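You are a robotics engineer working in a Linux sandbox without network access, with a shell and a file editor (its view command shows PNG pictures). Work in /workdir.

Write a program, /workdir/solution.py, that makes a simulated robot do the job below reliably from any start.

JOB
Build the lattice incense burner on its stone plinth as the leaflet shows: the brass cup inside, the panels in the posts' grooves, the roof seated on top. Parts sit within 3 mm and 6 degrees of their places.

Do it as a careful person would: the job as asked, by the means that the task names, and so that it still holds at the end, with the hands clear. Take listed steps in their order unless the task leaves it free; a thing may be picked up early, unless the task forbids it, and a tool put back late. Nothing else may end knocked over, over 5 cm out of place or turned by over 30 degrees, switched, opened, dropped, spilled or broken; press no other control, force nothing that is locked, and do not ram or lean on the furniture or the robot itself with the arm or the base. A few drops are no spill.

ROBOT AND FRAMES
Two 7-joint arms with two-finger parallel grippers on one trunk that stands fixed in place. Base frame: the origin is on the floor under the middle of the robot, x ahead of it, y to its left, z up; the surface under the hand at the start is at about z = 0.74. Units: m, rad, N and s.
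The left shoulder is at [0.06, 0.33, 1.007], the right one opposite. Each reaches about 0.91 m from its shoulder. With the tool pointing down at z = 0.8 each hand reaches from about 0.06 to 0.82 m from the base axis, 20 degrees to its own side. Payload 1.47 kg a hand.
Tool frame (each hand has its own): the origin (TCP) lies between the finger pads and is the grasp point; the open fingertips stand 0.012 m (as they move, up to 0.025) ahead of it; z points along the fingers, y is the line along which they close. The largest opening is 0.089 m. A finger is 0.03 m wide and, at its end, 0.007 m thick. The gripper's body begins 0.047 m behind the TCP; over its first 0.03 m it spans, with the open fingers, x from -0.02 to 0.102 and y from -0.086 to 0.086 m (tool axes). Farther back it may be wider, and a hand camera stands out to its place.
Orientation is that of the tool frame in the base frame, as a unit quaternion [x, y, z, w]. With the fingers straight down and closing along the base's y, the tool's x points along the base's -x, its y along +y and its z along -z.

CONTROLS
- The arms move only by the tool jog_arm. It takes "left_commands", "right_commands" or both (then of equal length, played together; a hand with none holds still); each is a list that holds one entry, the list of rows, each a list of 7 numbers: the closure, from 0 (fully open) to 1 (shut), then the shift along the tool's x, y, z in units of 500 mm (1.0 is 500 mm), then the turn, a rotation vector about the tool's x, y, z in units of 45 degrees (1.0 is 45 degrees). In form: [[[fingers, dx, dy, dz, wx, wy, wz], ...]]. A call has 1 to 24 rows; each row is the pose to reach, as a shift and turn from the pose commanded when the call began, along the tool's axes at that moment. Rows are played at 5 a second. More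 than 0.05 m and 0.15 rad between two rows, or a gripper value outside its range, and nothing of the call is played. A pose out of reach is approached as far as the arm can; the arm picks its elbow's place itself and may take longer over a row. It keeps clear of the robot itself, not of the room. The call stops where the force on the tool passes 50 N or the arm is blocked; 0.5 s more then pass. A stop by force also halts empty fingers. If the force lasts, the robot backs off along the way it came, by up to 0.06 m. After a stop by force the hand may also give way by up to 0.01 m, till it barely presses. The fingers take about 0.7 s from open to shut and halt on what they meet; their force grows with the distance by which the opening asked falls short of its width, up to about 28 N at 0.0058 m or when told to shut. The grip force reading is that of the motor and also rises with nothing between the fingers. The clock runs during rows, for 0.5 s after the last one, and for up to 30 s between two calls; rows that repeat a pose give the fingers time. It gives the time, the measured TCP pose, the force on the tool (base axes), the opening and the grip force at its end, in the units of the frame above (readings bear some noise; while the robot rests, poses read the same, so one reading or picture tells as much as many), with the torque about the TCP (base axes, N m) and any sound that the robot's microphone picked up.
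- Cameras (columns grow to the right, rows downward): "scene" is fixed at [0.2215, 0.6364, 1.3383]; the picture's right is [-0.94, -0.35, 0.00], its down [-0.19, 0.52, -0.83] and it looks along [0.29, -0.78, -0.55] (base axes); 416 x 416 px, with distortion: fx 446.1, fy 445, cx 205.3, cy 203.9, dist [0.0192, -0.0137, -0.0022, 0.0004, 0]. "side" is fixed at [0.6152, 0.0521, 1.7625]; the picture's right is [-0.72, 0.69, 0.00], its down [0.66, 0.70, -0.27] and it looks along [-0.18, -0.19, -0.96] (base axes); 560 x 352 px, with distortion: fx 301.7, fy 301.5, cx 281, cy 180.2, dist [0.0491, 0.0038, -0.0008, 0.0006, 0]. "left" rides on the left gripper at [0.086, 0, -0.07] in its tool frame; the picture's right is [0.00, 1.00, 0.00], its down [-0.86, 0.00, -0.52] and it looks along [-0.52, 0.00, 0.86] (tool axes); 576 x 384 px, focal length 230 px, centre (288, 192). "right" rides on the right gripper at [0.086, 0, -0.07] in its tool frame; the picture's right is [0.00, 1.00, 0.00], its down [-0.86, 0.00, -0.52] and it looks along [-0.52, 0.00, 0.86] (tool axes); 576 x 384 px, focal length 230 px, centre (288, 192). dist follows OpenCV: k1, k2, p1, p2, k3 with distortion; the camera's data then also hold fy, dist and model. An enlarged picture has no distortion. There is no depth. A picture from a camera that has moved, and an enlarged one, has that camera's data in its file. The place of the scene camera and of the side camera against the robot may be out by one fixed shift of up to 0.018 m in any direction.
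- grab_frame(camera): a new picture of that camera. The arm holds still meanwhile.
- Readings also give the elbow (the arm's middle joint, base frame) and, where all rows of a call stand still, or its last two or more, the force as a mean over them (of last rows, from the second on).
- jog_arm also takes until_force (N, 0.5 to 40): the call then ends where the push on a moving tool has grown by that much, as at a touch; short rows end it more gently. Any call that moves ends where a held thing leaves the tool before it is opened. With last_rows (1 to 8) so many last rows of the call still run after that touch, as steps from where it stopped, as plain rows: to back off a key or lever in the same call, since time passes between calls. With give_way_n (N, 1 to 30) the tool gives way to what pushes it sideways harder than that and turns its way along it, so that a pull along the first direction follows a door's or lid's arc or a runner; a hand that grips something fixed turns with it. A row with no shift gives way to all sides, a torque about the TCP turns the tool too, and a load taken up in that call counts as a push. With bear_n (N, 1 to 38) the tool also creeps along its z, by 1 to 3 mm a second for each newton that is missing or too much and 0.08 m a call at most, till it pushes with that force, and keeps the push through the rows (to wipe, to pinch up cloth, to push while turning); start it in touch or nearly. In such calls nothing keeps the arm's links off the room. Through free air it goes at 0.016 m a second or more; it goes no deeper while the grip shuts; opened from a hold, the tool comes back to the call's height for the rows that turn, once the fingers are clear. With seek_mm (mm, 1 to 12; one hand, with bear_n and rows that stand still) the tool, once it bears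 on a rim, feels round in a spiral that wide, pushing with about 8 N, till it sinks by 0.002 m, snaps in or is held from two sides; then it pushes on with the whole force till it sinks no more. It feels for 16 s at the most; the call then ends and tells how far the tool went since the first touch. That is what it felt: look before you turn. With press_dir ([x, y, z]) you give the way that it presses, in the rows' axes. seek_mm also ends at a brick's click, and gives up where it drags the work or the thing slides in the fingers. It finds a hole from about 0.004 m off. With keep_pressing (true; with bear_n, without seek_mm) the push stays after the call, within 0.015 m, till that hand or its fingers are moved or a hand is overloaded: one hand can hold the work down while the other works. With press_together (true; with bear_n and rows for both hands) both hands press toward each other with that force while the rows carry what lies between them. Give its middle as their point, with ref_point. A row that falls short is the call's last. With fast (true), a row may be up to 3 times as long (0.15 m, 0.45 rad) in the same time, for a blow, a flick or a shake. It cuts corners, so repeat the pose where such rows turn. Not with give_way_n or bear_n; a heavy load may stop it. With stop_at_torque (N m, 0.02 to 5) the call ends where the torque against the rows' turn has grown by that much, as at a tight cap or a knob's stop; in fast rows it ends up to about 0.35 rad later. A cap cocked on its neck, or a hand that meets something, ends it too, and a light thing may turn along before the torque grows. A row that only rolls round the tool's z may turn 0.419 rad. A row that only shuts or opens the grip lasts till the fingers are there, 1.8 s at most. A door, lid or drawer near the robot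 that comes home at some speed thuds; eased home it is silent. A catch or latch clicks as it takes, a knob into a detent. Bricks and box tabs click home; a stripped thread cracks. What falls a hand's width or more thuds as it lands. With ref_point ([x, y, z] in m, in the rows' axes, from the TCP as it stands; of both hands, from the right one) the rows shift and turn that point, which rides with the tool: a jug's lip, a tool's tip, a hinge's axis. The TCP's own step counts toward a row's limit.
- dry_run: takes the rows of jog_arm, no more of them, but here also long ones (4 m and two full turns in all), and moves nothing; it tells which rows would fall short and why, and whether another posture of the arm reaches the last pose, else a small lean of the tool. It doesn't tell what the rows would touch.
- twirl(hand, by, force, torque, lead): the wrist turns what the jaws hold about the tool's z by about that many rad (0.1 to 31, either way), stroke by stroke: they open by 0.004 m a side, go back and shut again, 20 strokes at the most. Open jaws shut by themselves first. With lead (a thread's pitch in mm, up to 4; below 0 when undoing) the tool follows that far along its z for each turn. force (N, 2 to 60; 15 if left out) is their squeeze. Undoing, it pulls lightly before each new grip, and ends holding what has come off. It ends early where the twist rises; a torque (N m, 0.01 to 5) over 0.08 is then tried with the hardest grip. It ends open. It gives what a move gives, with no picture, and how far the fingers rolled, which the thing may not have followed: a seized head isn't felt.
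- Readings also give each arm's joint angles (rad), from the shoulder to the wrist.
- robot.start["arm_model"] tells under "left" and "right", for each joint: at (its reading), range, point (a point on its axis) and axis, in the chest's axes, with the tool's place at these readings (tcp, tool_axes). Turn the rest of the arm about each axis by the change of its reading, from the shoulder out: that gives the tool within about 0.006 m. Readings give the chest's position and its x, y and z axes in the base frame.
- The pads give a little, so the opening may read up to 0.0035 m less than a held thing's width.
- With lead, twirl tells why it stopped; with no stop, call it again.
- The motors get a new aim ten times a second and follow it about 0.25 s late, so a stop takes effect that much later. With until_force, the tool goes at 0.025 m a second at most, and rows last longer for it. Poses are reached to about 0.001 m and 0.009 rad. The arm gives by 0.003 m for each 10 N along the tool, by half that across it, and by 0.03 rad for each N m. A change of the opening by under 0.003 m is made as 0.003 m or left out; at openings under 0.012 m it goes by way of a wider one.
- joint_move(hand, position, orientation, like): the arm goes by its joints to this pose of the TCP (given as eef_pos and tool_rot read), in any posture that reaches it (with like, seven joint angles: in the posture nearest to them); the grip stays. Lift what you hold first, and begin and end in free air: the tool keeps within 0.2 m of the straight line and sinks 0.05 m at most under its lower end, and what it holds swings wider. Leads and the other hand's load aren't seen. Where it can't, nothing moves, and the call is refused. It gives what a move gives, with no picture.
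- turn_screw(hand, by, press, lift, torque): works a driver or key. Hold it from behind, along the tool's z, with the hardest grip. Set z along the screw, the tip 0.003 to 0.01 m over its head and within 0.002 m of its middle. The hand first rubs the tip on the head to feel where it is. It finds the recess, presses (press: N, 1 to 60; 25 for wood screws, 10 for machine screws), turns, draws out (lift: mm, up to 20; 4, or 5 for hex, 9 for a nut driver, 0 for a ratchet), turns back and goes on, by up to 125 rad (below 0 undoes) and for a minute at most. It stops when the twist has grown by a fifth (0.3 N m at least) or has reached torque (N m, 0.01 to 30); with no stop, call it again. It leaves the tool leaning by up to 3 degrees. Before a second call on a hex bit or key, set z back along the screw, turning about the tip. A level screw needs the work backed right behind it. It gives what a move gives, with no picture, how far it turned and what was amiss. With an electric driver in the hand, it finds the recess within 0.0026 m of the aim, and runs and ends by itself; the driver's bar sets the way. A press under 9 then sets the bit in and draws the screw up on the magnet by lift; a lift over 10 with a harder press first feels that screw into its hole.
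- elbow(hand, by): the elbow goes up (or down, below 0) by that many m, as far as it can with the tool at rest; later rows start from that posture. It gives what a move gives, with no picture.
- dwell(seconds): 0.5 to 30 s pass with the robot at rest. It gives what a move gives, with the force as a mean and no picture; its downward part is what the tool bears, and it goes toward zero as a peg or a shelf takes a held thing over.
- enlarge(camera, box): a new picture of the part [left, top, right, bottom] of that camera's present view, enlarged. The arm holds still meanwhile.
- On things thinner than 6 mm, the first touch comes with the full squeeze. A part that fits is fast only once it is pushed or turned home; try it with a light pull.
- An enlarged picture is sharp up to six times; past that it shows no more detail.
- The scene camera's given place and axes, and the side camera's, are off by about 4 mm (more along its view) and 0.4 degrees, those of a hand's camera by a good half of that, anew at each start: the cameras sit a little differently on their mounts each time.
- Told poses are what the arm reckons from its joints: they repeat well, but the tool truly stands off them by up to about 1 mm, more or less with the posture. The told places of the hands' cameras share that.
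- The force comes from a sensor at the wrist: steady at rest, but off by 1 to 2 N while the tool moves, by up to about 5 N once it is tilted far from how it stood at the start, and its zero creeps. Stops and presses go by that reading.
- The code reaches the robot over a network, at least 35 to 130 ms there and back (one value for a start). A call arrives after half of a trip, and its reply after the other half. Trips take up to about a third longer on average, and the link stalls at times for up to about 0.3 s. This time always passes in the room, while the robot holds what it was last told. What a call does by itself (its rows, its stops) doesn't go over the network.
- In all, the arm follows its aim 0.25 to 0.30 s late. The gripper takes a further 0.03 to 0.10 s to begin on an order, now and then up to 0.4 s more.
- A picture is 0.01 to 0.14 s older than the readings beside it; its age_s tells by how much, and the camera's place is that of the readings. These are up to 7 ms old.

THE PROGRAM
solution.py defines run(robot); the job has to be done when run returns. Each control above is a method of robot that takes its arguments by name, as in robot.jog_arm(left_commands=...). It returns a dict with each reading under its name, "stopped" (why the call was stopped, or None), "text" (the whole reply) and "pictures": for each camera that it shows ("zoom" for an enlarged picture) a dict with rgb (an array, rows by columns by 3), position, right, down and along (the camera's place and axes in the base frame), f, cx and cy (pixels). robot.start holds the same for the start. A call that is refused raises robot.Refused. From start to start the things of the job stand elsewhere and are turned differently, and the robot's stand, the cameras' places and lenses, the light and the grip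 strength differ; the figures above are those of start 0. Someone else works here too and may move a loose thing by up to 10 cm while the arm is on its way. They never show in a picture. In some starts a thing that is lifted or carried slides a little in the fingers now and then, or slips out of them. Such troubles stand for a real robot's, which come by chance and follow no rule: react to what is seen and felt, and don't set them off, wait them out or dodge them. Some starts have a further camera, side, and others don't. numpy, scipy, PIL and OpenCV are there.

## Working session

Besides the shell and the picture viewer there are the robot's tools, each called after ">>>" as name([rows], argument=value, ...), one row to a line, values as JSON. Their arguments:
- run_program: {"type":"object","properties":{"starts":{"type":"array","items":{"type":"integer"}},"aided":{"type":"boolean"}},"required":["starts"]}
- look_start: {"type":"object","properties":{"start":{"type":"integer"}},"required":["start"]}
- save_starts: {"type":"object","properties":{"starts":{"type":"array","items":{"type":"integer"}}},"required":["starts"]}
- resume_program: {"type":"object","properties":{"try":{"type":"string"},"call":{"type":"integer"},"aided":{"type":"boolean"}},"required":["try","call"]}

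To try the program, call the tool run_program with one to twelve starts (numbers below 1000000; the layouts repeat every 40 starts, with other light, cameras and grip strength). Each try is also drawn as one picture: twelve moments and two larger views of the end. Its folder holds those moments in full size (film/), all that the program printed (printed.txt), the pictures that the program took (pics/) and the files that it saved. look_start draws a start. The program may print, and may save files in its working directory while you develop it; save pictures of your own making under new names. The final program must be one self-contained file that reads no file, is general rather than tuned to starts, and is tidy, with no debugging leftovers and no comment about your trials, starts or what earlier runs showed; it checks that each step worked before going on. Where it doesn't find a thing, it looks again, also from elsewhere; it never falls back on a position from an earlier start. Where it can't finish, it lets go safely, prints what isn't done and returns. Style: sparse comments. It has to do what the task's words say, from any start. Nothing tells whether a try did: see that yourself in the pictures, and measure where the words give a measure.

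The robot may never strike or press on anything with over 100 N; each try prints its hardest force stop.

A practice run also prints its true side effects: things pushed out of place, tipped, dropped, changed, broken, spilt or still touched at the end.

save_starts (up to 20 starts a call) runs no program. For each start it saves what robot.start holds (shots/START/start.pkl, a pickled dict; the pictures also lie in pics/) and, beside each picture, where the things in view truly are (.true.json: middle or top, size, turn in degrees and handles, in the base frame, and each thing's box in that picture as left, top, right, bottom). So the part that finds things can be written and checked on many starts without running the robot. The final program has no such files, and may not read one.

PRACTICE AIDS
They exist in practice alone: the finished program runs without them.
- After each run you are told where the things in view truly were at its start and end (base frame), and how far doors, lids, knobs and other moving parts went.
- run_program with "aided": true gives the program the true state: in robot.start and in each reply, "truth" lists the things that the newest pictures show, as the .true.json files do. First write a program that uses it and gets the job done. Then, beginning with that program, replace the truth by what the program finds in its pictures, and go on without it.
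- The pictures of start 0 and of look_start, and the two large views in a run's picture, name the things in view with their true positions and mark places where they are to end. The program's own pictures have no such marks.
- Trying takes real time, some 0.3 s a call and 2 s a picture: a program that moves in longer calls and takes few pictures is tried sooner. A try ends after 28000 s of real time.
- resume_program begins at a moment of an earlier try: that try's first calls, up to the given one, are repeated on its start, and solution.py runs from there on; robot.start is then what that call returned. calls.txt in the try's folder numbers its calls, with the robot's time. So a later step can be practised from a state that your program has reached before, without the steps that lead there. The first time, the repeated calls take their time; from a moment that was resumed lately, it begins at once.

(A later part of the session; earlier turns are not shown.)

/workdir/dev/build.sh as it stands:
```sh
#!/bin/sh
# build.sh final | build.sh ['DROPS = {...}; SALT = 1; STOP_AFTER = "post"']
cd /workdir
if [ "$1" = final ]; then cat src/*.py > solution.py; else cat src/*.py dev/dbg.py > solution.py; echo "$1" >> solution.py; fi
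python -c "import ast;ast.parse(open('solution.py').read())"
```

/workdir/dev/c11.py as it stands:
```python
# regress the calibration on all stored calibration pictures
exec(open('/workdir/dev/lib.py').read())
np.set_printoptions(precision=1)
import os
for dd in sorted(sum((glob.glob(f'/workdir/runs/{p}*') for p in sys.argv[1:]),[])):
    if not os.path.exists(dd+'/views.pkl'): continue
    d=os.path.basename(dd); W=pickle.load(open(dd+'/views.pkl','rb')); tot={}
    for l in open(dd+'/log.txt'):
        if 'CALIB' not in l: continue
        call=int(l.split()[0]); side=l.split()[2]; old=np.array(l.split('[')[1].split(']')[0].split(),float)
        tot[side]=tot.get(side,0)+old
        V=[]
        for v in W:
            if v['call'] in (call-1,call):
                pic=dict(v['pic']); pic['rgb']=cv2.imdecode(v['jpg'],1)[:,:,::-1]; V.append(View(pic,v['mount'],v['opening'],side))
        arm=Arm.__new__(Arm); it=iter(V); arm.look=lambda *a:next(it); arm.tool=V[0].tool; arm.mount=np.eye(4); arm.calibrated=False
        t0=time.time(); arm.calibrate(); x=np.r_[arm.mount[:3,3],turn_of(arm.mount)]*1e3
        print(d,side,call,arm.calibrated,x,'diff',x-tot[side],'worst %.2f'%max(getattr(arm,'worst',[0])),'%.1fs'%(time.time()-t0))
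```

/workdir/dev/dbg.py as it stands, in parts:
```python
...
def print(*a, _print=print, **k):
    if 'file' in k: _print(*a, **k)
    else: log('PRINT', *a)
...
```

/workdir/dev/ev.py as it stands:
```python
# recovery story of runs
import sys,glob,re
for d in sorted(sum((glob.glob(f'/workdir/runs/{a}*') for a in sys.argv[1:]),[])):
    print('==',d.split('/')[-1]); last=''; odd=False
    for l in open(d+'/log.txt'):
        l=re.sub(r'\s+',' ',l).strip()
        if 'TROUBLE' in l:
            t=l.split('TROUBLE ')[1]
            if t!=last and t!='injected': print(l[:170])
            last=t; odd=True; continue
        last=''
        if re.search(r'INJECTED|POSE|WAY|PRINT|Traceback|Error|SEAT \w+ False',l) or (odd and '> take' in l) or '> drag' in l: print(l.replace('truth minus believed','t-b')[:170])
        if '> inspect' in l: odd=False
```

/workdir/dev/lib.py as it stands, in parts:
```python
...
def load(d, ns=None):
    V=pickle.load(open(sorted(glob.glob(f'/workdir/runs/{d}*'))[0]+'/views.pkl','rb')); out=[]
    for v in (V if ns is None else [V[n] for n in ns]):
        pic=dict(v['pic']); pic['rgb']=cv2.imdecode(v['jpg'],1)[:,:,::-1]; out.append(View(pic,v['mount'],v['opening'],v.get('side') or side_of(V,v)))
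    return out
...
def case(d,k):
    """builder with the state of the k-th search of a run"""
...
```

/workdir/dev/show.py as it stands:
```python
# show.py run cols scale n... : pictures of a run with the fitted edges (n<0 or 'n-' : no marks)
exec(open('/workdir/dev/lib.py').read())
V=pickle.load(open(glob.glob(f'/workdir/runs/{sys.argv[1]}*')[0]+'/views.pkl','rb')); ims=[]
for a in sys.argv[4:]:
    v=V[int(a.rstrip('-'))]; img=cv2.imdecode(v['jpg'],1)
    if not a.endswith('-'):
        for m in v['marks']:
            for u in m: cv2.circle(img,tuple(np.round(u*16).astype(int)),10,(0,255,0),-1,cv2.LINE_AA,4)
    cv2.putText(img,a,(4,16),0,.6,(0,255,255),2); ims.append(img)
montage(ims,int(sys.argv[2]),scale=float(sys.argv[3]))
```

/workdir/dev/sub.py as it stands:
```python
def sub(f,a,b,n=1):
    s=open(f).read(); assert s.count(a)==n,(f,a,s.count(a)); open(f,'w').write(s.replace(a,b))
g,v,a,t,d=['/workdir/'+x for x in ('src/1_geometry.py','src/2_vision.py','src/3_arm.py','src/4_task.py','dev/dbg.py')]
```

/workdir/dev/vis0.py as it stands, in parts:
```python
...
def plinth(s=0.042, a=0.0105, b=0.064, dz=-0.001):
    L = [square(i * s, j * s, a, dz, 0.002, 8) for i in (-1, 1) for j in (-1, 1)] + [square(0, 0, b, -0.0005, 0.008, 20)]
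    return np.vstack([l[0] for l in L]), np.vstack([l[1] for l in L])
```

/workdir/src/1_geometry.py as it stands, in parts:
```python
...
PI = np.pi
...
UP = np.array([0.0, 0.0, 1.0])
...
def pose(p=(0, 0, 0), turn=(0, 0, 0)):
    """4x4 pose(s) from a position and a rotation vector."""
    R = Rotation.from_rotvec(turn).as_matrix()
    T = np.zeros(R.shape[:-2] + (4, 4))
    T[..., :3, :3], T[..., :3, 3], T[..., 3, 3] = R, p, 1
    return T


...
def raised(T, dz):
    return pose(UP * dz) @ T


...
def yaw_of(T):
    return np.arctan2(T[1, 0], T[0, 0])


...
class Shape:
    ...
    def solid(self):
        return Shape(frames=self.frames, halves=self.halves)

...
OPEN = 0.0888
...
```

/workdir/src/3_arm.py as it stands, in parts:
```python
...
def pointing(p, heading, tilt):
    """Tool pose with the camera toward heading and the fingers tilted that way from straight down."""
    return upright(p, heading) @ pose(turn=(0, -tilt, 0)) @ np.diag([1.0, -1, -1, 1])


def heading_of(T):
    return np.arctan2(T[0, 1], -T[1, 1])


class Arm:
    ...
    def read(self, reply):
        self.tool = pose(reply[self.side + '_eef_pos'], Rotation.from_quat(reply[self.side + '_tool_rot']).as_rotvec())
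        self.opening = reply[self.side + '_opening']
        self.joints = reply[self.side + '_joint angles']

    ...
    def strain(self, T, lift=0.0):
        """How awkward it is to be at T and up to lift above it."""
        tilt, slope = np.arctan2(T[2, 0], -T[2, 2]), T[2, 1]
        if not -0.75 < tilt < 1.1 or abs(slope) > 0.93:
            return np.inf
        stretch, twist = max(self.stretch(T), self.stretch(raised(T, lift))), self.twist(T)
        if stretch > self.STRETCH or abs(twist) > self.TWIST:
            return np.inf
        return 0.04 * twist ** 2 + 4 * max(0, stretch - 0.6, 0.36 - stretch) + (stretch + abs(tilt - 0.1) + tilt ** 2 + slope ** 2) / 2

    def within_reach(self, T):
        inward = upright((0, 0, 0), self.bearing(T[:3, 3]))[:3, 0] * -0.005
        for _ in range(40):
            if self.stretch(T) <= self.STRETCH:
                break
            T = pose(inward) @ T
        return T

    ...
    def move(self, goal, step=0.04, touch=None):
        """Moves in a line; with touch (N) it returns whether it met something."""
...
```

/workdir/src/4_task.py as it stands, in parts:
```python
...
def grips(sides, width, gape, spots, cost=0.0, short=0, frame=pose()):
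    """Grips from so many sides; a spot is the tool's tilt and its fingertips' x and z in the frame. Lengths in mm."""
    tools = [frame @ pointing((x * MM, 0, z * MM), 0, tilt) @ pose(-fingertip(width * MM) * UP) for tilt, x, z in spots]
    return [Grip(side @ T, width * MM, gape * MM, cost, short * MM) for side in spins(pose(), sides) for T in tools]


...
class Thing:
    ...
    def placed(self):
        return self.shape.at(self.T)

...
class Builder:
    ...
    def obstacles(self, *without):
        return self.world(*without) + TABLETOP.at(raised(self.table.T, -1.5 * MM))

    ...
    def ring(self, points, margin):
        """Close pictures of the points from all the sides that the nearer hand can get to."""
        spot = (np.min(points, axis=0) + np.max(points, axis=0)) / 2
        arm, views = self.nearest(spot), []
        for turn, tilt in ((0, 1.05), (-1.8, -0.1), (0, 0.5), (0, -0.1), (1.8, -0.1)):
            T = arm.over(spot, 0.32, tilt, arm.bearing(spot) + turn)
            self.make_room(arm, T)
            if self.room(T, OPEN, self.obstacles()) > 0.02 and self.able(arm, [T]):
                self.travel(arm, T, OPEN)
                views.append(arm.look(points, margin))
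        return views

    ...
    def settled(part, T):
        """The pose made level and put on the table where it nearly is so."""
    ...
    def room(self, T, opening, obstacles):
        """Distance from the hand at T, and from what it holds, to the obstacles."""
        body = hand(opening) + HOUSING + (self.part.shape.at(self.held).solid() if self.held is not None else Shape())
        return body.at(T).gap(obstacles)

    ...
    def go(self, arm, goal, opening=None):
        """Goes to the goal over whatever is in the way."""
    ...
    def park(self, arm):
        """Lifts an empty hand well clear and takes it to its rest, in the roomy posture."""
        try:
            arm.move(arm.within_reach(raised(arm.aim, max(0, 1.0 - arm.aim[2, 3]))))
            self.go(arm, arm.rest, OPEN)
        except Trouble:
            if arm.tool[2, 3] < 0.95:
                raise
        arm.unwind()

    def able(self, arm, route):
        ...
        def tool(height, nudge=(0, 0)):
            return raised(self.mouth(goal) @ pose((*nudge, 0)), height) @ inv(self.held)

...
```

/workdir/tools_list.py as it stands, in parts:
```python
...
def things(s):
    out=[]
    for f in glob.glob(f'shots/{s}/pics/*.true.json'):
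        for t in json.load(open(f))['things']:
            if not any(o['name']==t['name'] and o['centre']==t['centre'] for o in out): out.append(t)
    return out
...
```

```bash
cd /workdir; cat > /tmp/e.py <<'EOF'
exec(open('/workdir/dev/sub.py').read())
sub(t,'((0, 1.05), (-1.8, -0.1), (0, 0.5), (0, -0.1), (1.8, -0.1))','((-2.3, -0.1), (-0.8, -0.1), (0, 0.5), (0.8, -0.1), (2.3, -0.1))')
sub(t,'''        try:
            arm.move(arm.within_reach(raised(arm.aim, max(0, 1.0 - arm.aim[2, 3]))))
            self.go(arm, arm.rest, OPEN)
        except Trouble:
            if arm.tool[2, 3] < 0.95:
                raise
''','''        high = raised(arm.aim, max(0, 1.0 - arm.aim[2, 3]))
        try:
            arm.move(arm.within_reach(high))
            self.go(arm, arm.rest, OPEN)
        except Trouble:
            if arm.tool[2, 3] < 0.95:
                arm.move(arm.within_reach(pointing(high[:3, 3], heading_of(high), 0.2)), touch=8)
            if arm.tool[2, 3] < 0.95:
                raise
''')
sub(a,'''        if stretch > self.STRETCH or abs(twist) > self.TWIST:''','''        if not 0.2 < stretch < self.STRETCH or abs(twist) > self.TWIST:''')
EOF
python /tmp/e.py; cat dev/k7.py; python dev/ev.py 027_start52 | tail -12 | cut -c1-200
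```

```text
# what the planner can do with a stored case, as it was and with the like parts out of the way
exec(open('/workdir/dev/lib.py').read())
B,part,c=case(sys.argv[1],int(sys.argv[2])); part.T=B.settled(part,c.get('up',c['spots'][-1]['found'][0])); kind=part.kind
def options(seat):
    t0=time.time(); out=['direct %s'%bool(next(B.seatings(part,seat),None))]
    for j,r in enumerate(kind.rests): out.append('rest%d %s'%(j,bool(next(B.asides(part,seat,r),None))))
    pl=next(B.pushes(part),None); out.append('push %s'%(pl and (pl[1].goal-part.T)[:3,3])); print(*out,'%.0fs'%(time.time()-t0))
free=[s for s in kind.seats if not any(p.kind is kind and p is not part and norm(p.middle()-apply(B.plinth.T@s,kind.middle))<.01 for p in B.parts)]
loose=[p for p in B.parts if p.kind is kind and p is not part and not any(norm(p.middle()-apply(B.plinth.T@s,kind.middle))<.01 for s in kind.seats)]
options(free[0])
for p in loose: p.T=B.plinth.T@free.pop(); options(free[0])
495 INJECTED DROP panel 0.73 (682.1 59.7 883.3|90.0 0.3)
534 POSE panel [166, 167, 168, 169, 170] (726.4 -61.3 741.1|-151.3 65.1) q 0.81 filled 0.73 t-b [-0.33 0.29 0.5 ] yaw -151 tilt 115 4s
534 WAY panel [0.91 0.45 0.36 0.6 ] (690.3 4.8 775.9|28.7 114.9) t-b [-0.33 0.29 0.5 ] yaw -151 tilt 115
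539 > take right panel (598.8 -140.8 745.6|158.1 0.1) tilt 0.10 slope 0.00 twist -0.72 stretch 0.479 cost 0.1 -> (639.7 17.6 766.5|179.8 0.0) tilt 0.10
550 INJECTED DROP panel 0.39 (632.0 -8.2 877.5|177.1 0.3)
589 POSE panel [180, 181, 182, 183, 184] (622.0 9.2 774.4|-168.5 91.4) q 0.89 filled 0.49 t-b [-0.34 0.47 0.66] yaw 11 tilt 88 10s
589 WAY panel [ 0.93 0.41 0.24 -0.39] (638.7 -72.1 772.3|-168.5 88.6) t-b [-0.34 0.47 0.66] yaw 11 tilt 88
593 > take left panel (638.7 -72.1 772.3|-168.5 88.6) tilt -0.02 slope -0.12 twist -0.80 stretch 0.585 cost 3.0 -> (594.3 211.2 742.5|-90.0 90.0) tilt -0.00
626 POSE panel [188, 189, 190, 191, 192] (593.0 210.1 740.7|-89.8 89.7) q 0.76 filled 0.82 t-b [0.49 0.99 1.07] yaw 90 tilt 90 4s
626 WAY panel [ 0.93 0.55 0.28 -0.34] (593.0 210.1 740.7|-89.8 89.7) t-b [0.49 0.99 1.07] yaw 90 tilt 90
628 > take right panel (593.0 210.1 742.5|-89.8 90.0) tilt 0.87 slope 0.00 twist -0.87 stretch 0.540 cost 2.2 -> (639.5 17.5 766.3|179.8 0.0) tilt -0.70
740 PRINT Not finished: a panel could not be gripped where it lies. Not in place: roof, panel.
```

```bash
cd /workdir; python dev/show.py 027_start52 3 0.9 166 167 168 169 170 6; ls runs/027_start52 runs/027_start52/film; cat dev/k6.py
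```

```text
runs/027_start52:
calls.txt
cases.pkl
film
film.png
log.txt
pics
printed.txt
solution.py
views.pkl

runs/027_start52/film:
00_0s.png
01_42s.png
02_82s.png
03_123s.png
04_173s.png
05_249s.png
06_401s.png
07_555s.png
08_730s.png
09_861s.png
10_1008s.png
11_1167s.png
# share of random flat poses that the planner can pick up
exec(open('/workdir/dev/lib.py').read())
from multiprocessing import Pool
sys.path.insert(0,'dev'); from layouts import layout
def make(s,kind,rng):
    r=Fake(); r.start=pickle.load(open(f'shots/{s}/start.pkl','rb')); B=Builder(r)
    C,posts,panels,c,ro=layout(s); B.plinth=Thing('plinth',PLINTH,upright((*C,.74))); B.things=[B.plinth]
    for k,L in zip(KINDS,([c],posts,panels,[ro])):
        new=[Thing(k.name,k.shape,upright((*t['centre'][:2],t['foot_top_z'][0]),np.radians(t['yaw'])),k) for t in L]; B.parts+=new
        if len(new)==4:
            P=np.array([t.T[:2,3] for t in new]); d=np.linalg.svd(P-P.mean(0))[2][0]
            B.things.append(Thing('h',POST_HOLDER if k is post else PANEL_HOLDER,upright((*P.mean(0),.74),np.arctan2(d[1],d[0]))))
    B.things+=B.parts; h=B.world().hull()[:,:2]; B.area=h.min(0),h.max(0)
    B.things.append(Thing('leaflet',LEAFLET,upright((C[0]+.14,C[1],.74))))
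    n=rng.integers(len(kind.seats))
    for k in KINDS:
        ps=sorted([p for p in B.parts if p.kind is k],key=lambda p:norm(p.T[:2,3]-C))
        for i,(p,seat) in enumerate(zip(ps,k.seats)):
            if k is kind and i==n: return B,p,seat
            p.seat=seat; p.T=B.plinth.T@seat; p.base=B.plinth
def job(i):
    rng=np.random.default_rng(i); kind=KIND[sys.argv[1]]
    while True:
        s=int(rng.integers(40))
        if len(layout(s)[1])==4==len(layout(s)[2]): break
    B,p,seat=make(s,kind,rng); a,b=p.T[:2,3],B.plinth.T[:2,3]
    rests=kind.rests[0 if kind is panel else 1] if kind is not roof else [grounded(ROOF,pose(turn=(2.478,0,0)))]
    while True:
        xy=a+(b-a)*rng.random()+rng.normal(0,.06,2); p.T=upright((*xy,0),rng.uniform(0,7))@rests[rng.integers(len(rests))]
        if kind is cup: p.T=B.settled(p,p.T)
        if p.placed().gap(B.world(p))>0.0005: break
    res=[]; T0=p.T
    for _ in range(10):
        if next(B.seatings(p,seat),None): res.append('direct'); break
        pl=None
        for j,r in enumerate(kind.rests):
            pl=next(B.asides(p,seat,r),None)
            if pl: res.append('rest%d'%j); break
        else:
            pl=next(B.pushes(p),None); res.append('drag' if pl else 'none')
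        if not pl: break
        p.places.append(p.middle()); p.T=pl[1].goal
        if kind is roof and res[-1]=='rest1': p.T=upright((*p.middle()[:2],TABLE),yaw_of(p.T))
    if res[-1]!='direct':
        im=np.full((400,600,3),255,np.uint8); px=lambda P:np.c_[300-(P[:,1]-B.plinth.T[1,3])*600,250-(P[:,0]-B.plinth.T[0,3])*600].astype(int)
        for sh,col in ((B.world(p),(0,0,0)),(p.shape.at(T0),(0,0,255)),(p.placed(),(255,0,0))):
            for u in px(sh.hull()): cv2.circle(im,tuple(u),1,col,-1)
        cv2.putText(im,'%d x%.2f '%(i,B.plinth.T[0,3])+' '.join(res),(5,390),0,.6,(0,0,0),2); cv2.imwrite('/tmp/f_%s_%d.png'%(kind.name,i),im)
    return ' '.join(res),p.placed().gap(B.world(p)),min(norm(p.middle()-x.shoulder) for x in B.arms)
if __name__=='__main__':
  with Pool(2) as pool: R=pool.map(job,eval(sys.argv[2]),1)
  import collections; print(sys.argv[1],collections.Counter(r[0] for r in R)); print([r[0] for r in R] if len(R)<20 else '',[(round(r[1]*1e3),round(r[2]*1e3)) for r in R if 'none' in r[0]])
```

View /tmp/m.png

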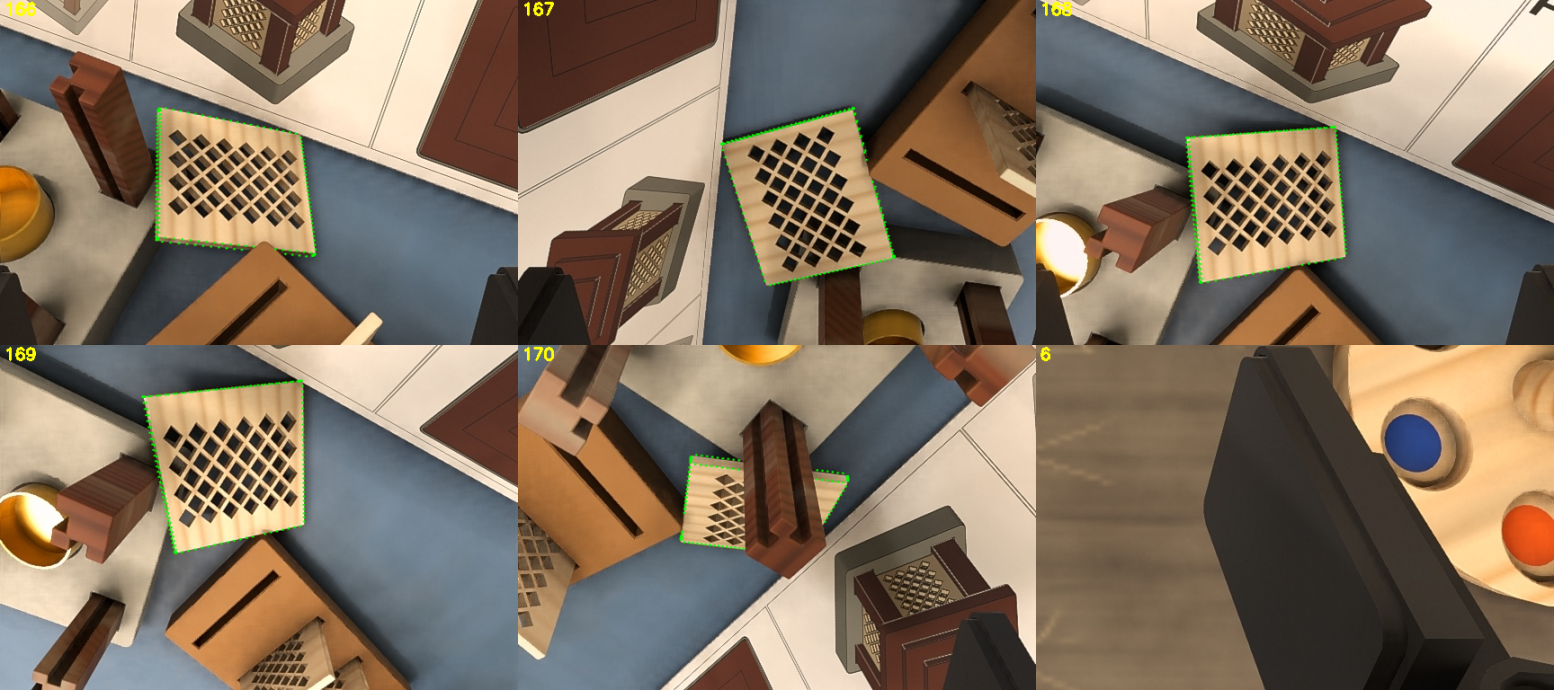

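```bash
cd /workdir; grep -n -i "drag" src_v1/*.py src_v2/*.py | head; python dev/k7.py 027_start52 -2; python - <<'EOF'
import pickle
for i,c in enumerate(pickle.load(open('/workdir/runs/027_start52/cases.pkl','rb'))): print(i,c['name'],c['call'])
EOF
```

```text
direct False rest0 True rest1 False rest2 False push [-0.15  0.    0.  ] 2s
direct False rest0 True rest1 False rest2 False push [-0.15  0.    0.  ] 2s
direct False rest0 True rest1 False rest2 False push [-0.145 -0.039  0.   ] 1s
direct False rest0 True rest1 False rest2 False push [-0.106 -0.106  0.   ] 1s
0 post 172
1 post 221
2 post 259
3 post 294
4 post 424
5 panel 516
6 panel 571
7 panel 608
```

```bash
cd /workdir; python dev/k7.py 027_start52 5; cat > /tmp/s.py <<'EOF'
exec(open('/workdir/dev/lib.py').read())
B,part,c=case('027_start52',5); part.T=B.settled(part,c['up']); kind=part.kind
free=list(kind.seats); 
for p in [p for p in B.parts if p.kind is kind and p is not part]: p.T=B.plinth.T@free.pop()
print(part.T, [(t.name,t.T[:3,3],np.degrees(yaw_of(t.T))) for t in B.things[:3]+B.things[-2:]])
around=B.obstacles(); R=[]
for grip in kind.spare:
    T=part.T@grip.T; st=min(a.strain(T,kind.lift) for a in B.arms)
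    if st<np.inf: R.append((min(B.room(T@pose(-b*UP),grip.gape,around) for b in (0,.03,.06)),B.room(T,grip.gape,around),grip.width,grip.cost,st,[round(B.room(T,grip.gape,t.placed().solid())*1e3,1) for t in B.things if B.room(T,grip.gape,t.placed().solid())<.002],[t.name for t in B.things if B.room(T,grip.gape,t.placed().solid())<.002]))
print(len(R))
for r in sorted(R,key=lambda r:(-r[0],len(r[-1])))[:30]: print(r)
EOF
python /tmp/s.py
```

```text
direct False rest0 False rest1 False rest2 False push None 2s
direct False rest0 False rest1 False rest2 False push None 2s
direct False rest0 False rest1 False rest2 False push None 2s
direct False rest0 False rest1 False rest2 False push None 2s
[[ 0.877  0.204  0.435  0.69 ]
 [ 0.481 -0.367 -0.796  0.005]
 [-0.003  0.907 -0.42   0.777]
 [ 0.     0.     0.     1.   ]] [('plinth', array([0.639, 0.06 , 0.738]), np.float64(-0.09588362490615246)), ('post holder', array([0.721, 0.327, 0.74 ]), np.float64(87.11353994662306)), ('panel holder', array([ 0.607, -0.12 ,  0.74 ]), np.float64(68.19518113271975)), ('leaflet', array([ 0.758, -0.037,  0.74 ]), np.float64(0.34377467707849424)), ('panel', array([0.69 , 0.005, 0.777]), np.float64(28.73431700166036))]
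204
(np.float64(0.000806573547707936), np.float64(0.000806573547707936), 0.073, 3, np.float64(0.49162554423580607), [np.float64(0.8)], ['post'])
(np.float64(0.00035104745892313577), np.float64(0.00035104745892313577), 0.083, 4, np.float64(0.6487139602476347), [np.float64(0.7)], ['post'])
(np.float64(0.00024008091877416454), np.float64(0.00024008091877416454), 0.083, 4, np.float64(0.7410536852281808), [], [])
(np.float64(0.0001102252709409765), np.float64(0.0001102252709409765), 0.083, 4, np.float64(0.8446898149664371), [], [])
(np.float64(0.0), np.float64(0.0), 0.083, 4, np.float64(1.230689975441602), [], [])
(np.float64(0.0), np.float64(0.0), 0.083, 4, np.float64(1.086555015761216), [], [])
(np.float64(0.0), np.float64(0.0), 0.083, 4, np.float64(0.9598094296001428), [], [])
(np.float64(0.0), np.float64(0.0), 0.073, 2.2, np.float64(0.4533392903486969), [np.float64(0.0)], ['post'])
(np.float64(0.0), np.float64(0.0), 0.073, 2.3, np.float64(0.4533392903486969), [np.float64(0.0)], ['post'])
(np.float64(0.0), np.float64(0.0), 0.073, 2.45, np.float64(0.4533392903486969), [np.float64(0.0)], ['post'])
(np.float64(0.0), np.float64(0.0), 0.073, 3, np.float64(0.7833839619857832), [np.float64(0.0)], ['post'])
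(np.float64(0.0), np.float64(0.0), 0.073, 3, np.float64(0.4650774193077615), [np.float64(0.0)], ['post'])
(np.float64(0.0), np.float64(0.0), 0.083, 4, np.float64(1.380673940721964), [np.float64(0.0)], ['panel holder'])
(np.float64(0.0), np.float64(0.0), 0.083, 4, np.float64(1.3750002126740077), [np.float64(0.0)], ['panel holder'])
(np.float64(0.0), np.float64(0.0), 0.083, 4, np.float64(1.2249845170143192), [np.float64(0.0)], ['panel holder'])
(np.float64(0.0), np.float64(0.0), 0.083, 4, np.float64(1.0922976790563175), [np.float64(1.1)], ['post'])
(np.float64(0.0), np.float64(0.0), 0.083, 4, np.float64(0.9655846156265422), [np.float64(0.0)], ['post'])
(np.float64(0.0), np.float64(0.0), 0.083, 4, np.float64(0.8504893819776886), [np.float64(0.0)], ['post'])
(np.float64(0.0), np.float64(0.0), 0.083, 4, np.float64(0.7468695963312121), [np.float64(0.0)], ['post'])
(np.float64(0.0), np.float64(0.0), 0.083, 4, np.float64(0.6545399274516248), [np.float64(0.0)], ['post'])
(np.float64(0.0), np.float64(0.0), 0.083, 4, np.float64(0.5674642815560408), [np.float64(0.0)], ['post'])
(np.float64(0.0), np.float64(0.0), 0.073, 2.2, np.float64(0.6508203806817977), [np.float64(0.0), np.float64(0.0)], ['post', 'panel'])
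(np.float64(0.0), np.float64(0.0), 0.073, 2.2, np.float64(0.5601643064917496), [np.float64(0.0), np.float64(0.0)], ['post', 'panel'])
(np.float64(0.0), np.float64(0.0), 0.073, 2.2, np.float64(0.48069569724674344), [np.float64(0.0), np.float64(0.0)], ['post', 'panel'])
(np.float64(0.0), np.float64(0.0), 0.073, 2.2, np.float64(0.42703224927985595), [np.float64(0.0), np.float64(0.0)], ['post', 'panel'])
(np.float64(0.0), np.float64(0.0), 0.073, 2.3, np.float64(0.6508203806817977), [np.float64(0.0), np.float64(0.0)], ['post', 'panel'])
(np.float64(0.0), np.float64(0.0), 0.073, 2.3, np.float64(0.5601643064917496), [np.float64(0.0), np.float64(0.0)], ['post', 'panel'])
(np.float64(0.0), np.float64(0.0), 0.073, 2.3, np.float64(0.48069569724674344), [np.float64(0.0), np.float64(0.0)], ['post', 'panel'])
(np.float64(0.0), np.float64(0.0), 0.073, 2.3, np.float64(0.42703224927985595), [np.float64(0.0), np.float64(0.0)], ['post', 'panel'])
(np.float64(0.0), np.float64(0.0), 0.073, 2.45, np.float64(0.6508203806817977), [np.float64(0.0), np.float64(0.0)], ['post', 'panel'])
```

```bash
cd /workdir; cat > /tmp/s.py <<'EOF'
exec(open('/workdir/dev/lib.py').read())
B,part,c=case('027_start52',5); part.T=B.settled(part,c['up']); kind=part.kind
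free=list(kind.seats); 
for p in [p for p in B.parts if p.kind is kind and p is not part]: p.T=B.plinth.T@free.pop()
around=B.obstacles(); R=[]
for x in (0.5,1.8,4):
  for z in np.arange(2,82,4):
    for t_ in np.arange(0.3,2.9,0.1):
      for s in (-1,1):
        for grip in grips(2,73,84,[(s*t_, s*(x-15.5*abs(np.cos(t_))), z-15.5*np.sin(t_)*np.sign(np.cos(t_)))],3,frame=pose(turn=UP*PI/2)):
            T=part.T@grip.T; st=min(a.strain(T,kind.lift) for a in B.arms)
            if st<np.inf:
                r=B.room(T,grip.gape,around)
                if r>.0005: R.append((round(min(B.room(T@pose(-b*UP),grip.gape,around) for b in (0,.03,.06))*1e3,1),x,z,round(t_,1),s,round(st,2)))
print(len(R))
for r in sorted(R,reverse=True)[:30]: print(*r)
EOF
time python /tmp/s.py
```

```text
4
2.2 0.5 30 2.2 1 0.51
1.1 1.8 30 2.2 1 0.5
0.6 4 18 2.1 1 0.5
0.6 0.5 26 2.2 1 0.49
real	0m1.856s
user	0m1.954s
sys	0m0.068s
```

```bash
cd /workdir; dev/build.sh 'DROPS.update(cup=1,post=2,panel=2,roof=1); SALT=1'
```

```text
(no output)
```

>>> run_program(starts=[48,50,53,55,56,57], aided=true)

```text
start 48: the program ran to its end; ended at 1862 s after 1170 calls; force stops 0; side effects: none; picture: runs/028_start48/film.png
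truly, at the start (base frame, m): brass ash cup middle [0.629, 0.219, 0.752], turned -120.0 degrees; grooved post middle [0.72, 0.466, 0.797], turned -96.0 degrees; grooved post middle [0.713, 0.401, 0.797], turned -6.0 degrees; grooved post middle [0.707, 0.337, 0.797], turned -96.0 degrees; grooved post middle [0.7, 0.272, 0.797], turned 174.0 degrees; lattice panel middle [0.626, -0.11, 0.787], turned 24.0 degrees; lattice panel middle [0.644, -0.151, 0.787], turned 24.0 degrees; lattice panel middle [0.661, -0.191, 0.787], turned 24.0 degrees; lattice panel middle [0.679, -0.231, 0.787], turned 24.0 degrees; stepped roof middle [0.556, 0.399, 0.769], turned 107.0 degrees; black thumb nut middle [0.56, 0.71, 0.752], turned -90.0 degrees; brass collar middle [0.56, 0.8, 0.744], turned -90.0 degrees; swivel cover middle [0.65, 0.73, 0.746], turned -87.0 degrees
truly, at the end (base frame, m): brass ash cup middle [0.69, 0.11, 0.774], turned 122.0 degrees; grooved post middle [0.732, 0.152, 0.801], turned 180.0 degrees; grooved post middle [0.648, 0.068, 0.801], turned 0.0 degrees; grooved post middle [0.648, 0.152, 0.801], turned -89.0 degrees; grooved post middle [0.732, 0.068, 0.801], turned 90.0 degrees; lattice panel middle [0.732, 0.11, 0.809], turned -89.0 degrees; lattice panel middle [0.648, 0.11, 0.809], turned -90.0 degrees; lattice panel middle [0.69, 0.152, 0.809], turned 180.0 degrees; lattice panel middle [0.689, 0.068, 0.809], turned 0.0 degrees; stepped roof middle [0.689, 0.11, 0.874], turned 180.0 degrees; black thumb nut middle [0.56, 0.71, 0.752], turned -90.0 degrees; brass collar middle [0.56, 0.8, 0.744], turned -90.0 degrees; swivel cover middle [0.65, 0.73, 0.746], turned -87.0 degrees; carousel disc middle [0.677, -0.69, 0.765], turned -70.0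 degrees; dark tier middle [0.75, 0.73, 0.751], turned -93.0 degrees

start 50: the program ran to its end; ended at 1345 s after 866 calls; force stops 0; side effects: none; picture: runs/028_start50/film.png
truly, at the start (base frame, m): brass ash cup middle [0.431, -0.097, 0.752], turned 28.0 degrees; grooved post middle [0.595, 0.299, 0.797], turned -88.0 degrees; grooved post middle [0.598, 0.234, 0.797], turned 2.0 degrees; grooved post middle [0.6, 0.169, 0.797], turned -88.0 degrees; grooved post middle [0.602, 0.104, 0.797], turned -178.0 degrees; lattice panel middle [0.591, -0.233, 0.787], turned 8.0 degrees; lattice panel middle [0.597, -0.277, 0.787], turned 8.0 degrees; lattice panel middle [0.604, -0.32, 0.787], turned 8.0 degrees; lattice panel middle [0.61, -0.364, 0.787], turned 8.0 degrees; stepped roof middle [0.433, 0.223, 0.769], turned -50.0 degrees; post holder middle [0.599, 0.201, 0.75], turned -88.0 degrees; stone plinth middle [0.54, -0.04, 0.754], turned -90.0 degrees; panel holder middle [0.601, -0.299, 0.753], turned -82.0 degrees; leaflet middle [0.79, -0.047, 0.873], turned -87.0 degrees
truly, at the end (base frame, m): brass ash cup middle [0.541, -0.04, 0.774], turned 42.0 degrees; grooved post middle [0.582, -0.082, 0.801], turned 90.0 degrees; grooved post middle [0.498, -0.082, 0.801], turned 0.0 degrees; grooved post middle [0.498, 0.002, 0.801], turned -90.0 degrees; grooved post middle [0.582, 0.002, 0.801], turned -179.0 degrees; lattice panel middle [0.54, 0.002, 0.809], turned -180.0 degrees; lattice panel middle [0.498, -0.04, 0.809], turned -90.0 degrees; lattice panel middle [0.583, -0.04, 0.809], turned 90.0 degrees; lattice panel middle [0.541, -0.082, 0.809], turned 0.0 degrees; stepped roof middle [0.54, -0.04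, 0.874], turned -90.0 degrees; swivel cover middle [0.5, 0.58, 0.746], turned -87.0 degrees; black thumb nut middle [0.41, 0.56, 0.752], turned -90.0 degrees; brass collar middle [0.41, 0.65, 0.744], turned -90.0 degrees; dark tier middle [0.6, 0.58, 0.751], turned -93.0 degrees; bottom tier middle [0.55, 0.78, 0.793], turned -90.0 degrees; carousel disc middle [0.527, -0.84, 0.765], turned -70.0 degrees

start 53: the program ran to its end; ended at 832 s after 521 calls; force stops 0; side effects: none; picture: runs/028_start53/film.png
truly, at the start (base frame, m): brass ash cup middle [0.539, 0.167, 0.752], turned -22.0 degrees; grooved post middle [0.738, 0.503, 0.797], turned -86.0 degrees; grooved post middle [0.742, 0.438, 0.797], turned 4.0 degrees; grooved post middle [0.747, 0.373, 0.797], turned -86.0 degrees; grooved post middle [0.751, 0.308, 0.797], turned -176.0 degrees; lattice panel middle [0.643, 0.042, 0.787], turned -19.0 degrees; lattice panel middle [0.629, 0.001, 0.787], turned -19.0 degrees; lattice panel middle [0.615, -0.041, 0.787], turned -19.0 degrees; lattice panel middle [0.601, -0.083, 0.787], turned -19.0 degrees; stepped roof middle [0.599, 0.41, 0.769], turned -157.0 degrees; panel holder middle [0.622, -0.02, 0.753], turned -109.0 degrees
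truly, at the end (base frame, m): brass ash cup middle [0.691, 0.16, 0.774], turned -11.0 degrees; grooved post middle [0.648, 0.202, 0.801], turned -90.0 degrees; grooved post middle [0.648, 0.118, 0.801], turned 0.0 degrees; grooved post middle [0.732, 0.202, 0.801], turned -180.0 degrees; grooved post middle [0.779, 0.177, 0.75], turned 163.0 degrees; lattice panel middle [0.643, 0.042, 0.787], turned -19.0 degrees; lattice panel middle [0.629, 0.001, 0.787], turned -19.0 degrees; lattice panel middle [0.615, -0.041, 0.787], turned -19.0 degrees; lattice panel middle [0.601, -0.083, 0.787], turned -19.0 degrees; stepped roof middle [0.599, 0.41, 0.769], turned -157.0 degrees; black thumb nut middle [0.56, 0.76, 0.752], turned -90.0 degrees; carousel disc middle [0.677, -0.64, 0.765], turned -70.0 degrees; swivel cover middle [0.65, 0.78, 0.746], turned -87.0 degrees; brass collar middle [0.56, 0.85, 0.744], turned -90.0 degrees

start 55: the program ran to its end; ended at 1271 s after 853 calls; force stops 0; side effects: none; picture: runs/028_start55/film.png
truly, at the start (base frame, m): brass ash cup middle [0.534, 0.022, 0.752], turned -162.0 degrees; grooved post middle [0.703, 0.455, 0.797], turned -89.0 degrees; grooved post middle [0.704, 0.39, 0.797], turned 1.0 degrees; grooved post middle [0.705, 0.325, 0.797], turned -89.0 degrees; grooved post middle [0.706, 0.26, 0.797], turned -179.0 degrees; lattice panel middle [0.692, -0.076, 0.787], turned -5.0 degrees; lattice panel middle [0.689, -0.12, 0.787], turned -5.0 degrees; lattice panel middle [0.685, -0.164, 0.787], turned -5.0 degrees; lattice panel middle [0.681, -0.208, 0.787], turned -5.0 degrees; stepped roof middle [0.563, 0.26, 0.769], turned -173.0 degrees; carousel disc middle [0.627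, -0.69, 0.765], turned -70.0 degrees; black thumb nut middle [0.51, 0.71, 0.752], turned -90.0 degrees; brass collar middle [0.51, 0.8, 0.744], turned -90.0 degrees; carousel foot middle [0.617, -0.94, 0.786], turned -90.0 degrees; swivel cover middle [0.6, 0.73, 0.746], turned -87.0 degrees
truly, at the end (base frame, m): brass ash cup middle [0.64, 0.11, 0.774], turned 177.0 degrees; grooved post middle [0.598, 0.152, 0.801], turned -89.0 degrees; grooved post middle [0.598, 0.068, 0.801], turned 0.0 degrees; grooved post middle [0.682, 0.152, 0.801], turned -180.0 degrees; grooved post middle [0.682, 0.068, 0.801], turned 90.0 degrees; lattice panel middle [0.682, 0.11, 0.809], turned -90.0 degrees; lattice panel middle [0.598, 0.11, 0.809], turned 90.0 degrees; lattice panel middle [0.641, 0.068, 0.809], turned 1.0 degrees; lattice panel middle [0.64, 0.152, 0.809], turned 0.0 degrees; stepped roof middle [0.64, 0.11, 0.875], turned 180.0 degrees; black thumb nut middle [0.51, 0.71, 0.752], turned -90.0 degrees; carousel disc middle [0.627, -0.69, 0.765], turned -70.0 degrees; swivel cover middle [0.6, 0.73, 0.746], turned -87.0 degrees; brass collar middle [0.51, 0.8, 0.744], turned -90.0 degrees; dark tier middle [0.7, 0.73, 0.751], turned -93.0 degrees

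start 56: the program ran to its end; ended at 1350 s after 835 calls; force stops 0; side effects: none; picture: runs/028_start56/film.png
truly, at the start (base frame, m): brass ash cup middle [0.519, 0.087, 0.752], turned 156.0 degrees; grooved post middle [0.704, 0.533, 0.797], turned -79.0 degrees; grooved post middle [0.716, 0.469, 0.797], turned 11.0 degrees; grooved post middle [0.729, 0.405, 0.797], turned -79.0 degrees; grooved post middle [0.742, 0.342, 0.797], turned -169.0 degrees; lattice panel middle [0.644, 0.039, 0.787], turned 27.0 degrees; lattice panel middle [0.664, 0.0, 0.787], turned 27.0 degrees; lattice panel middle [0.684, -0.04, 0.787], turned 27.0 degrees; lattice panel middle [0.704, -0.079, 0.787], turned 27.0 degrees; stepped roof middle [0.572, 0.399, 0.769], turned 118.0 degrees; black thumb nut middle [0.56, 0.76, 0.752], turned -90.0 degrees; brass collar middle [0.56, 0.85, 0.744], turned -90.0 degrees; carousel disc middle [0.677, -0.64, 0.765], turned -70.0 degrees
truly, at the end (base frame, m): brass ash cup middle [0.69, 0.16, 0.774], turned 133.0 degrees; grooved post middle [0.732, 0.202, 0.801], turned 180.0 degrees; grooved post middle [0.732, 0.118, 0.801], turned 90.0 degrees; grooved post middle [0.648, 0.202, 0.801], turned -89.0 degrees; grooved post middle [0.648, 0.118, 0.801], turned 0.0 degrees; lattice panel middle [0.891, -0.016, 0.745], turned 22.0 degrees; lattice panel middle [0.663, 0.0, 0.787], turned 27.0 degrees; lattice panel middle [0.683, -0.039, 0.787], turned 27.0 degrees; lattice panel middle [0.703, -0.078, 0.787], turned 27.0 degrees; stepped roof middle [0.572, 0.399, 0.769], turned 118.0 degrees; black thumb nut middle [0.56, 0.76, 0.752], turned -90.0 degrees; carousel disc middle [0.677, -0.64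, 0.765], turned -70.0 degrees; swivel cover middle [0.65, 0.78, 0.746], turned -87.0 degrees; brass collar middle [0.56, 0.85, 0.744], turned -90.0 degrees; post holder middle [0.723, 0.437, 0.75], turned -79.0 degrees

start 57: the program ran to its end; ended at 1509 s after 951 calls; force stops 0; side effects: none; picture: runs/028_start57/film.png
truly, at the start (base frame, m): brass ash cup middle [0.479, -0.253, 0.752], turned 157.0 degrees; grooved post middle [0.606, 0.309, 0.797], turned -86.0 degrees; grooved post middle [0.61, 0.244, 0.797], turned 4.0 degrees; grooved post middle [0.614, 0.179, 0.797], turned -86.0 degrees; grooved post middle [0.618, 0.114, 0.797], turned -176.0 degrees; lattice panel middle [0.578, -0.22, 0.787], turned 13.0 degrees; lattice panel middle [0.587, -0.263, 0.787], turned 13.0 degrees; lattice panel middle [0.597, -0.306, 0.787], turned 13.0 degrees; lattice panel middle [0.606, -0.349, 0.787], turned 13.0 degrees; stepped roof middle [0.48, 0.139, 0.769], turned 156.0 degrees; panel holder middle [0.592, -0.285, 0.753], turned -77.0 degrees; stone plinth middle [0.54, -0.04, 0.754], turned -90.0 degrees; post holder middle [0.612, 0.211, 0.75], turned -86.0 degrees; leaflet middle [0.788, -0.019, 0.873], turned -90.0 degrees
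truly, at the end (base frame, m): brass ash cup middle [0.541, -0.039, 0.774], turned 146.0 degrees; grooved post middle [0.582, 0.002, 0.801], turned 179.0 degrees; grooved post middle [0.582, -0.082, 0.801], turned 90.0 degrees; grooved post middle [0.498, 0.002, 0.801], turned -90.0 degrees; grooved post middle [0.498, -0.082, 0.801], turned 0.0 degrees; lattice panel middle [0.54, -0.081, 0.809], turned 0.0 degrees; lattice panel middle [0.498, -0.04, 0.809], turned 90.0 degrees; lattice panel middle [0.54, 0.002, 0.809], turned 0.0 degrees; lattice panel middle [0.582, -0.04, 0.809], turned 90.0 degrees; stepped roof middle [0.541, -0.039, 0.875], turned -180.0 degrees; swivel cover middle [0.5, 0.58, 0.746], turned -87.0 degrees; black thumb nut middle [0.41, 0.56, 0.752], turned -90.0 degrees; dark tier middle [0.6, 0.58, 0.751], turned -93.0 degrees; bottom tier middle [0.55, 0.78, 0.793], turned -90.0 degrees; carousel disc middle [0.527, -0.84, 0.765], turned -70.0 degrees; leaflet middle [0.79, 0.78, 0.873], turned -90.0 degrees
```

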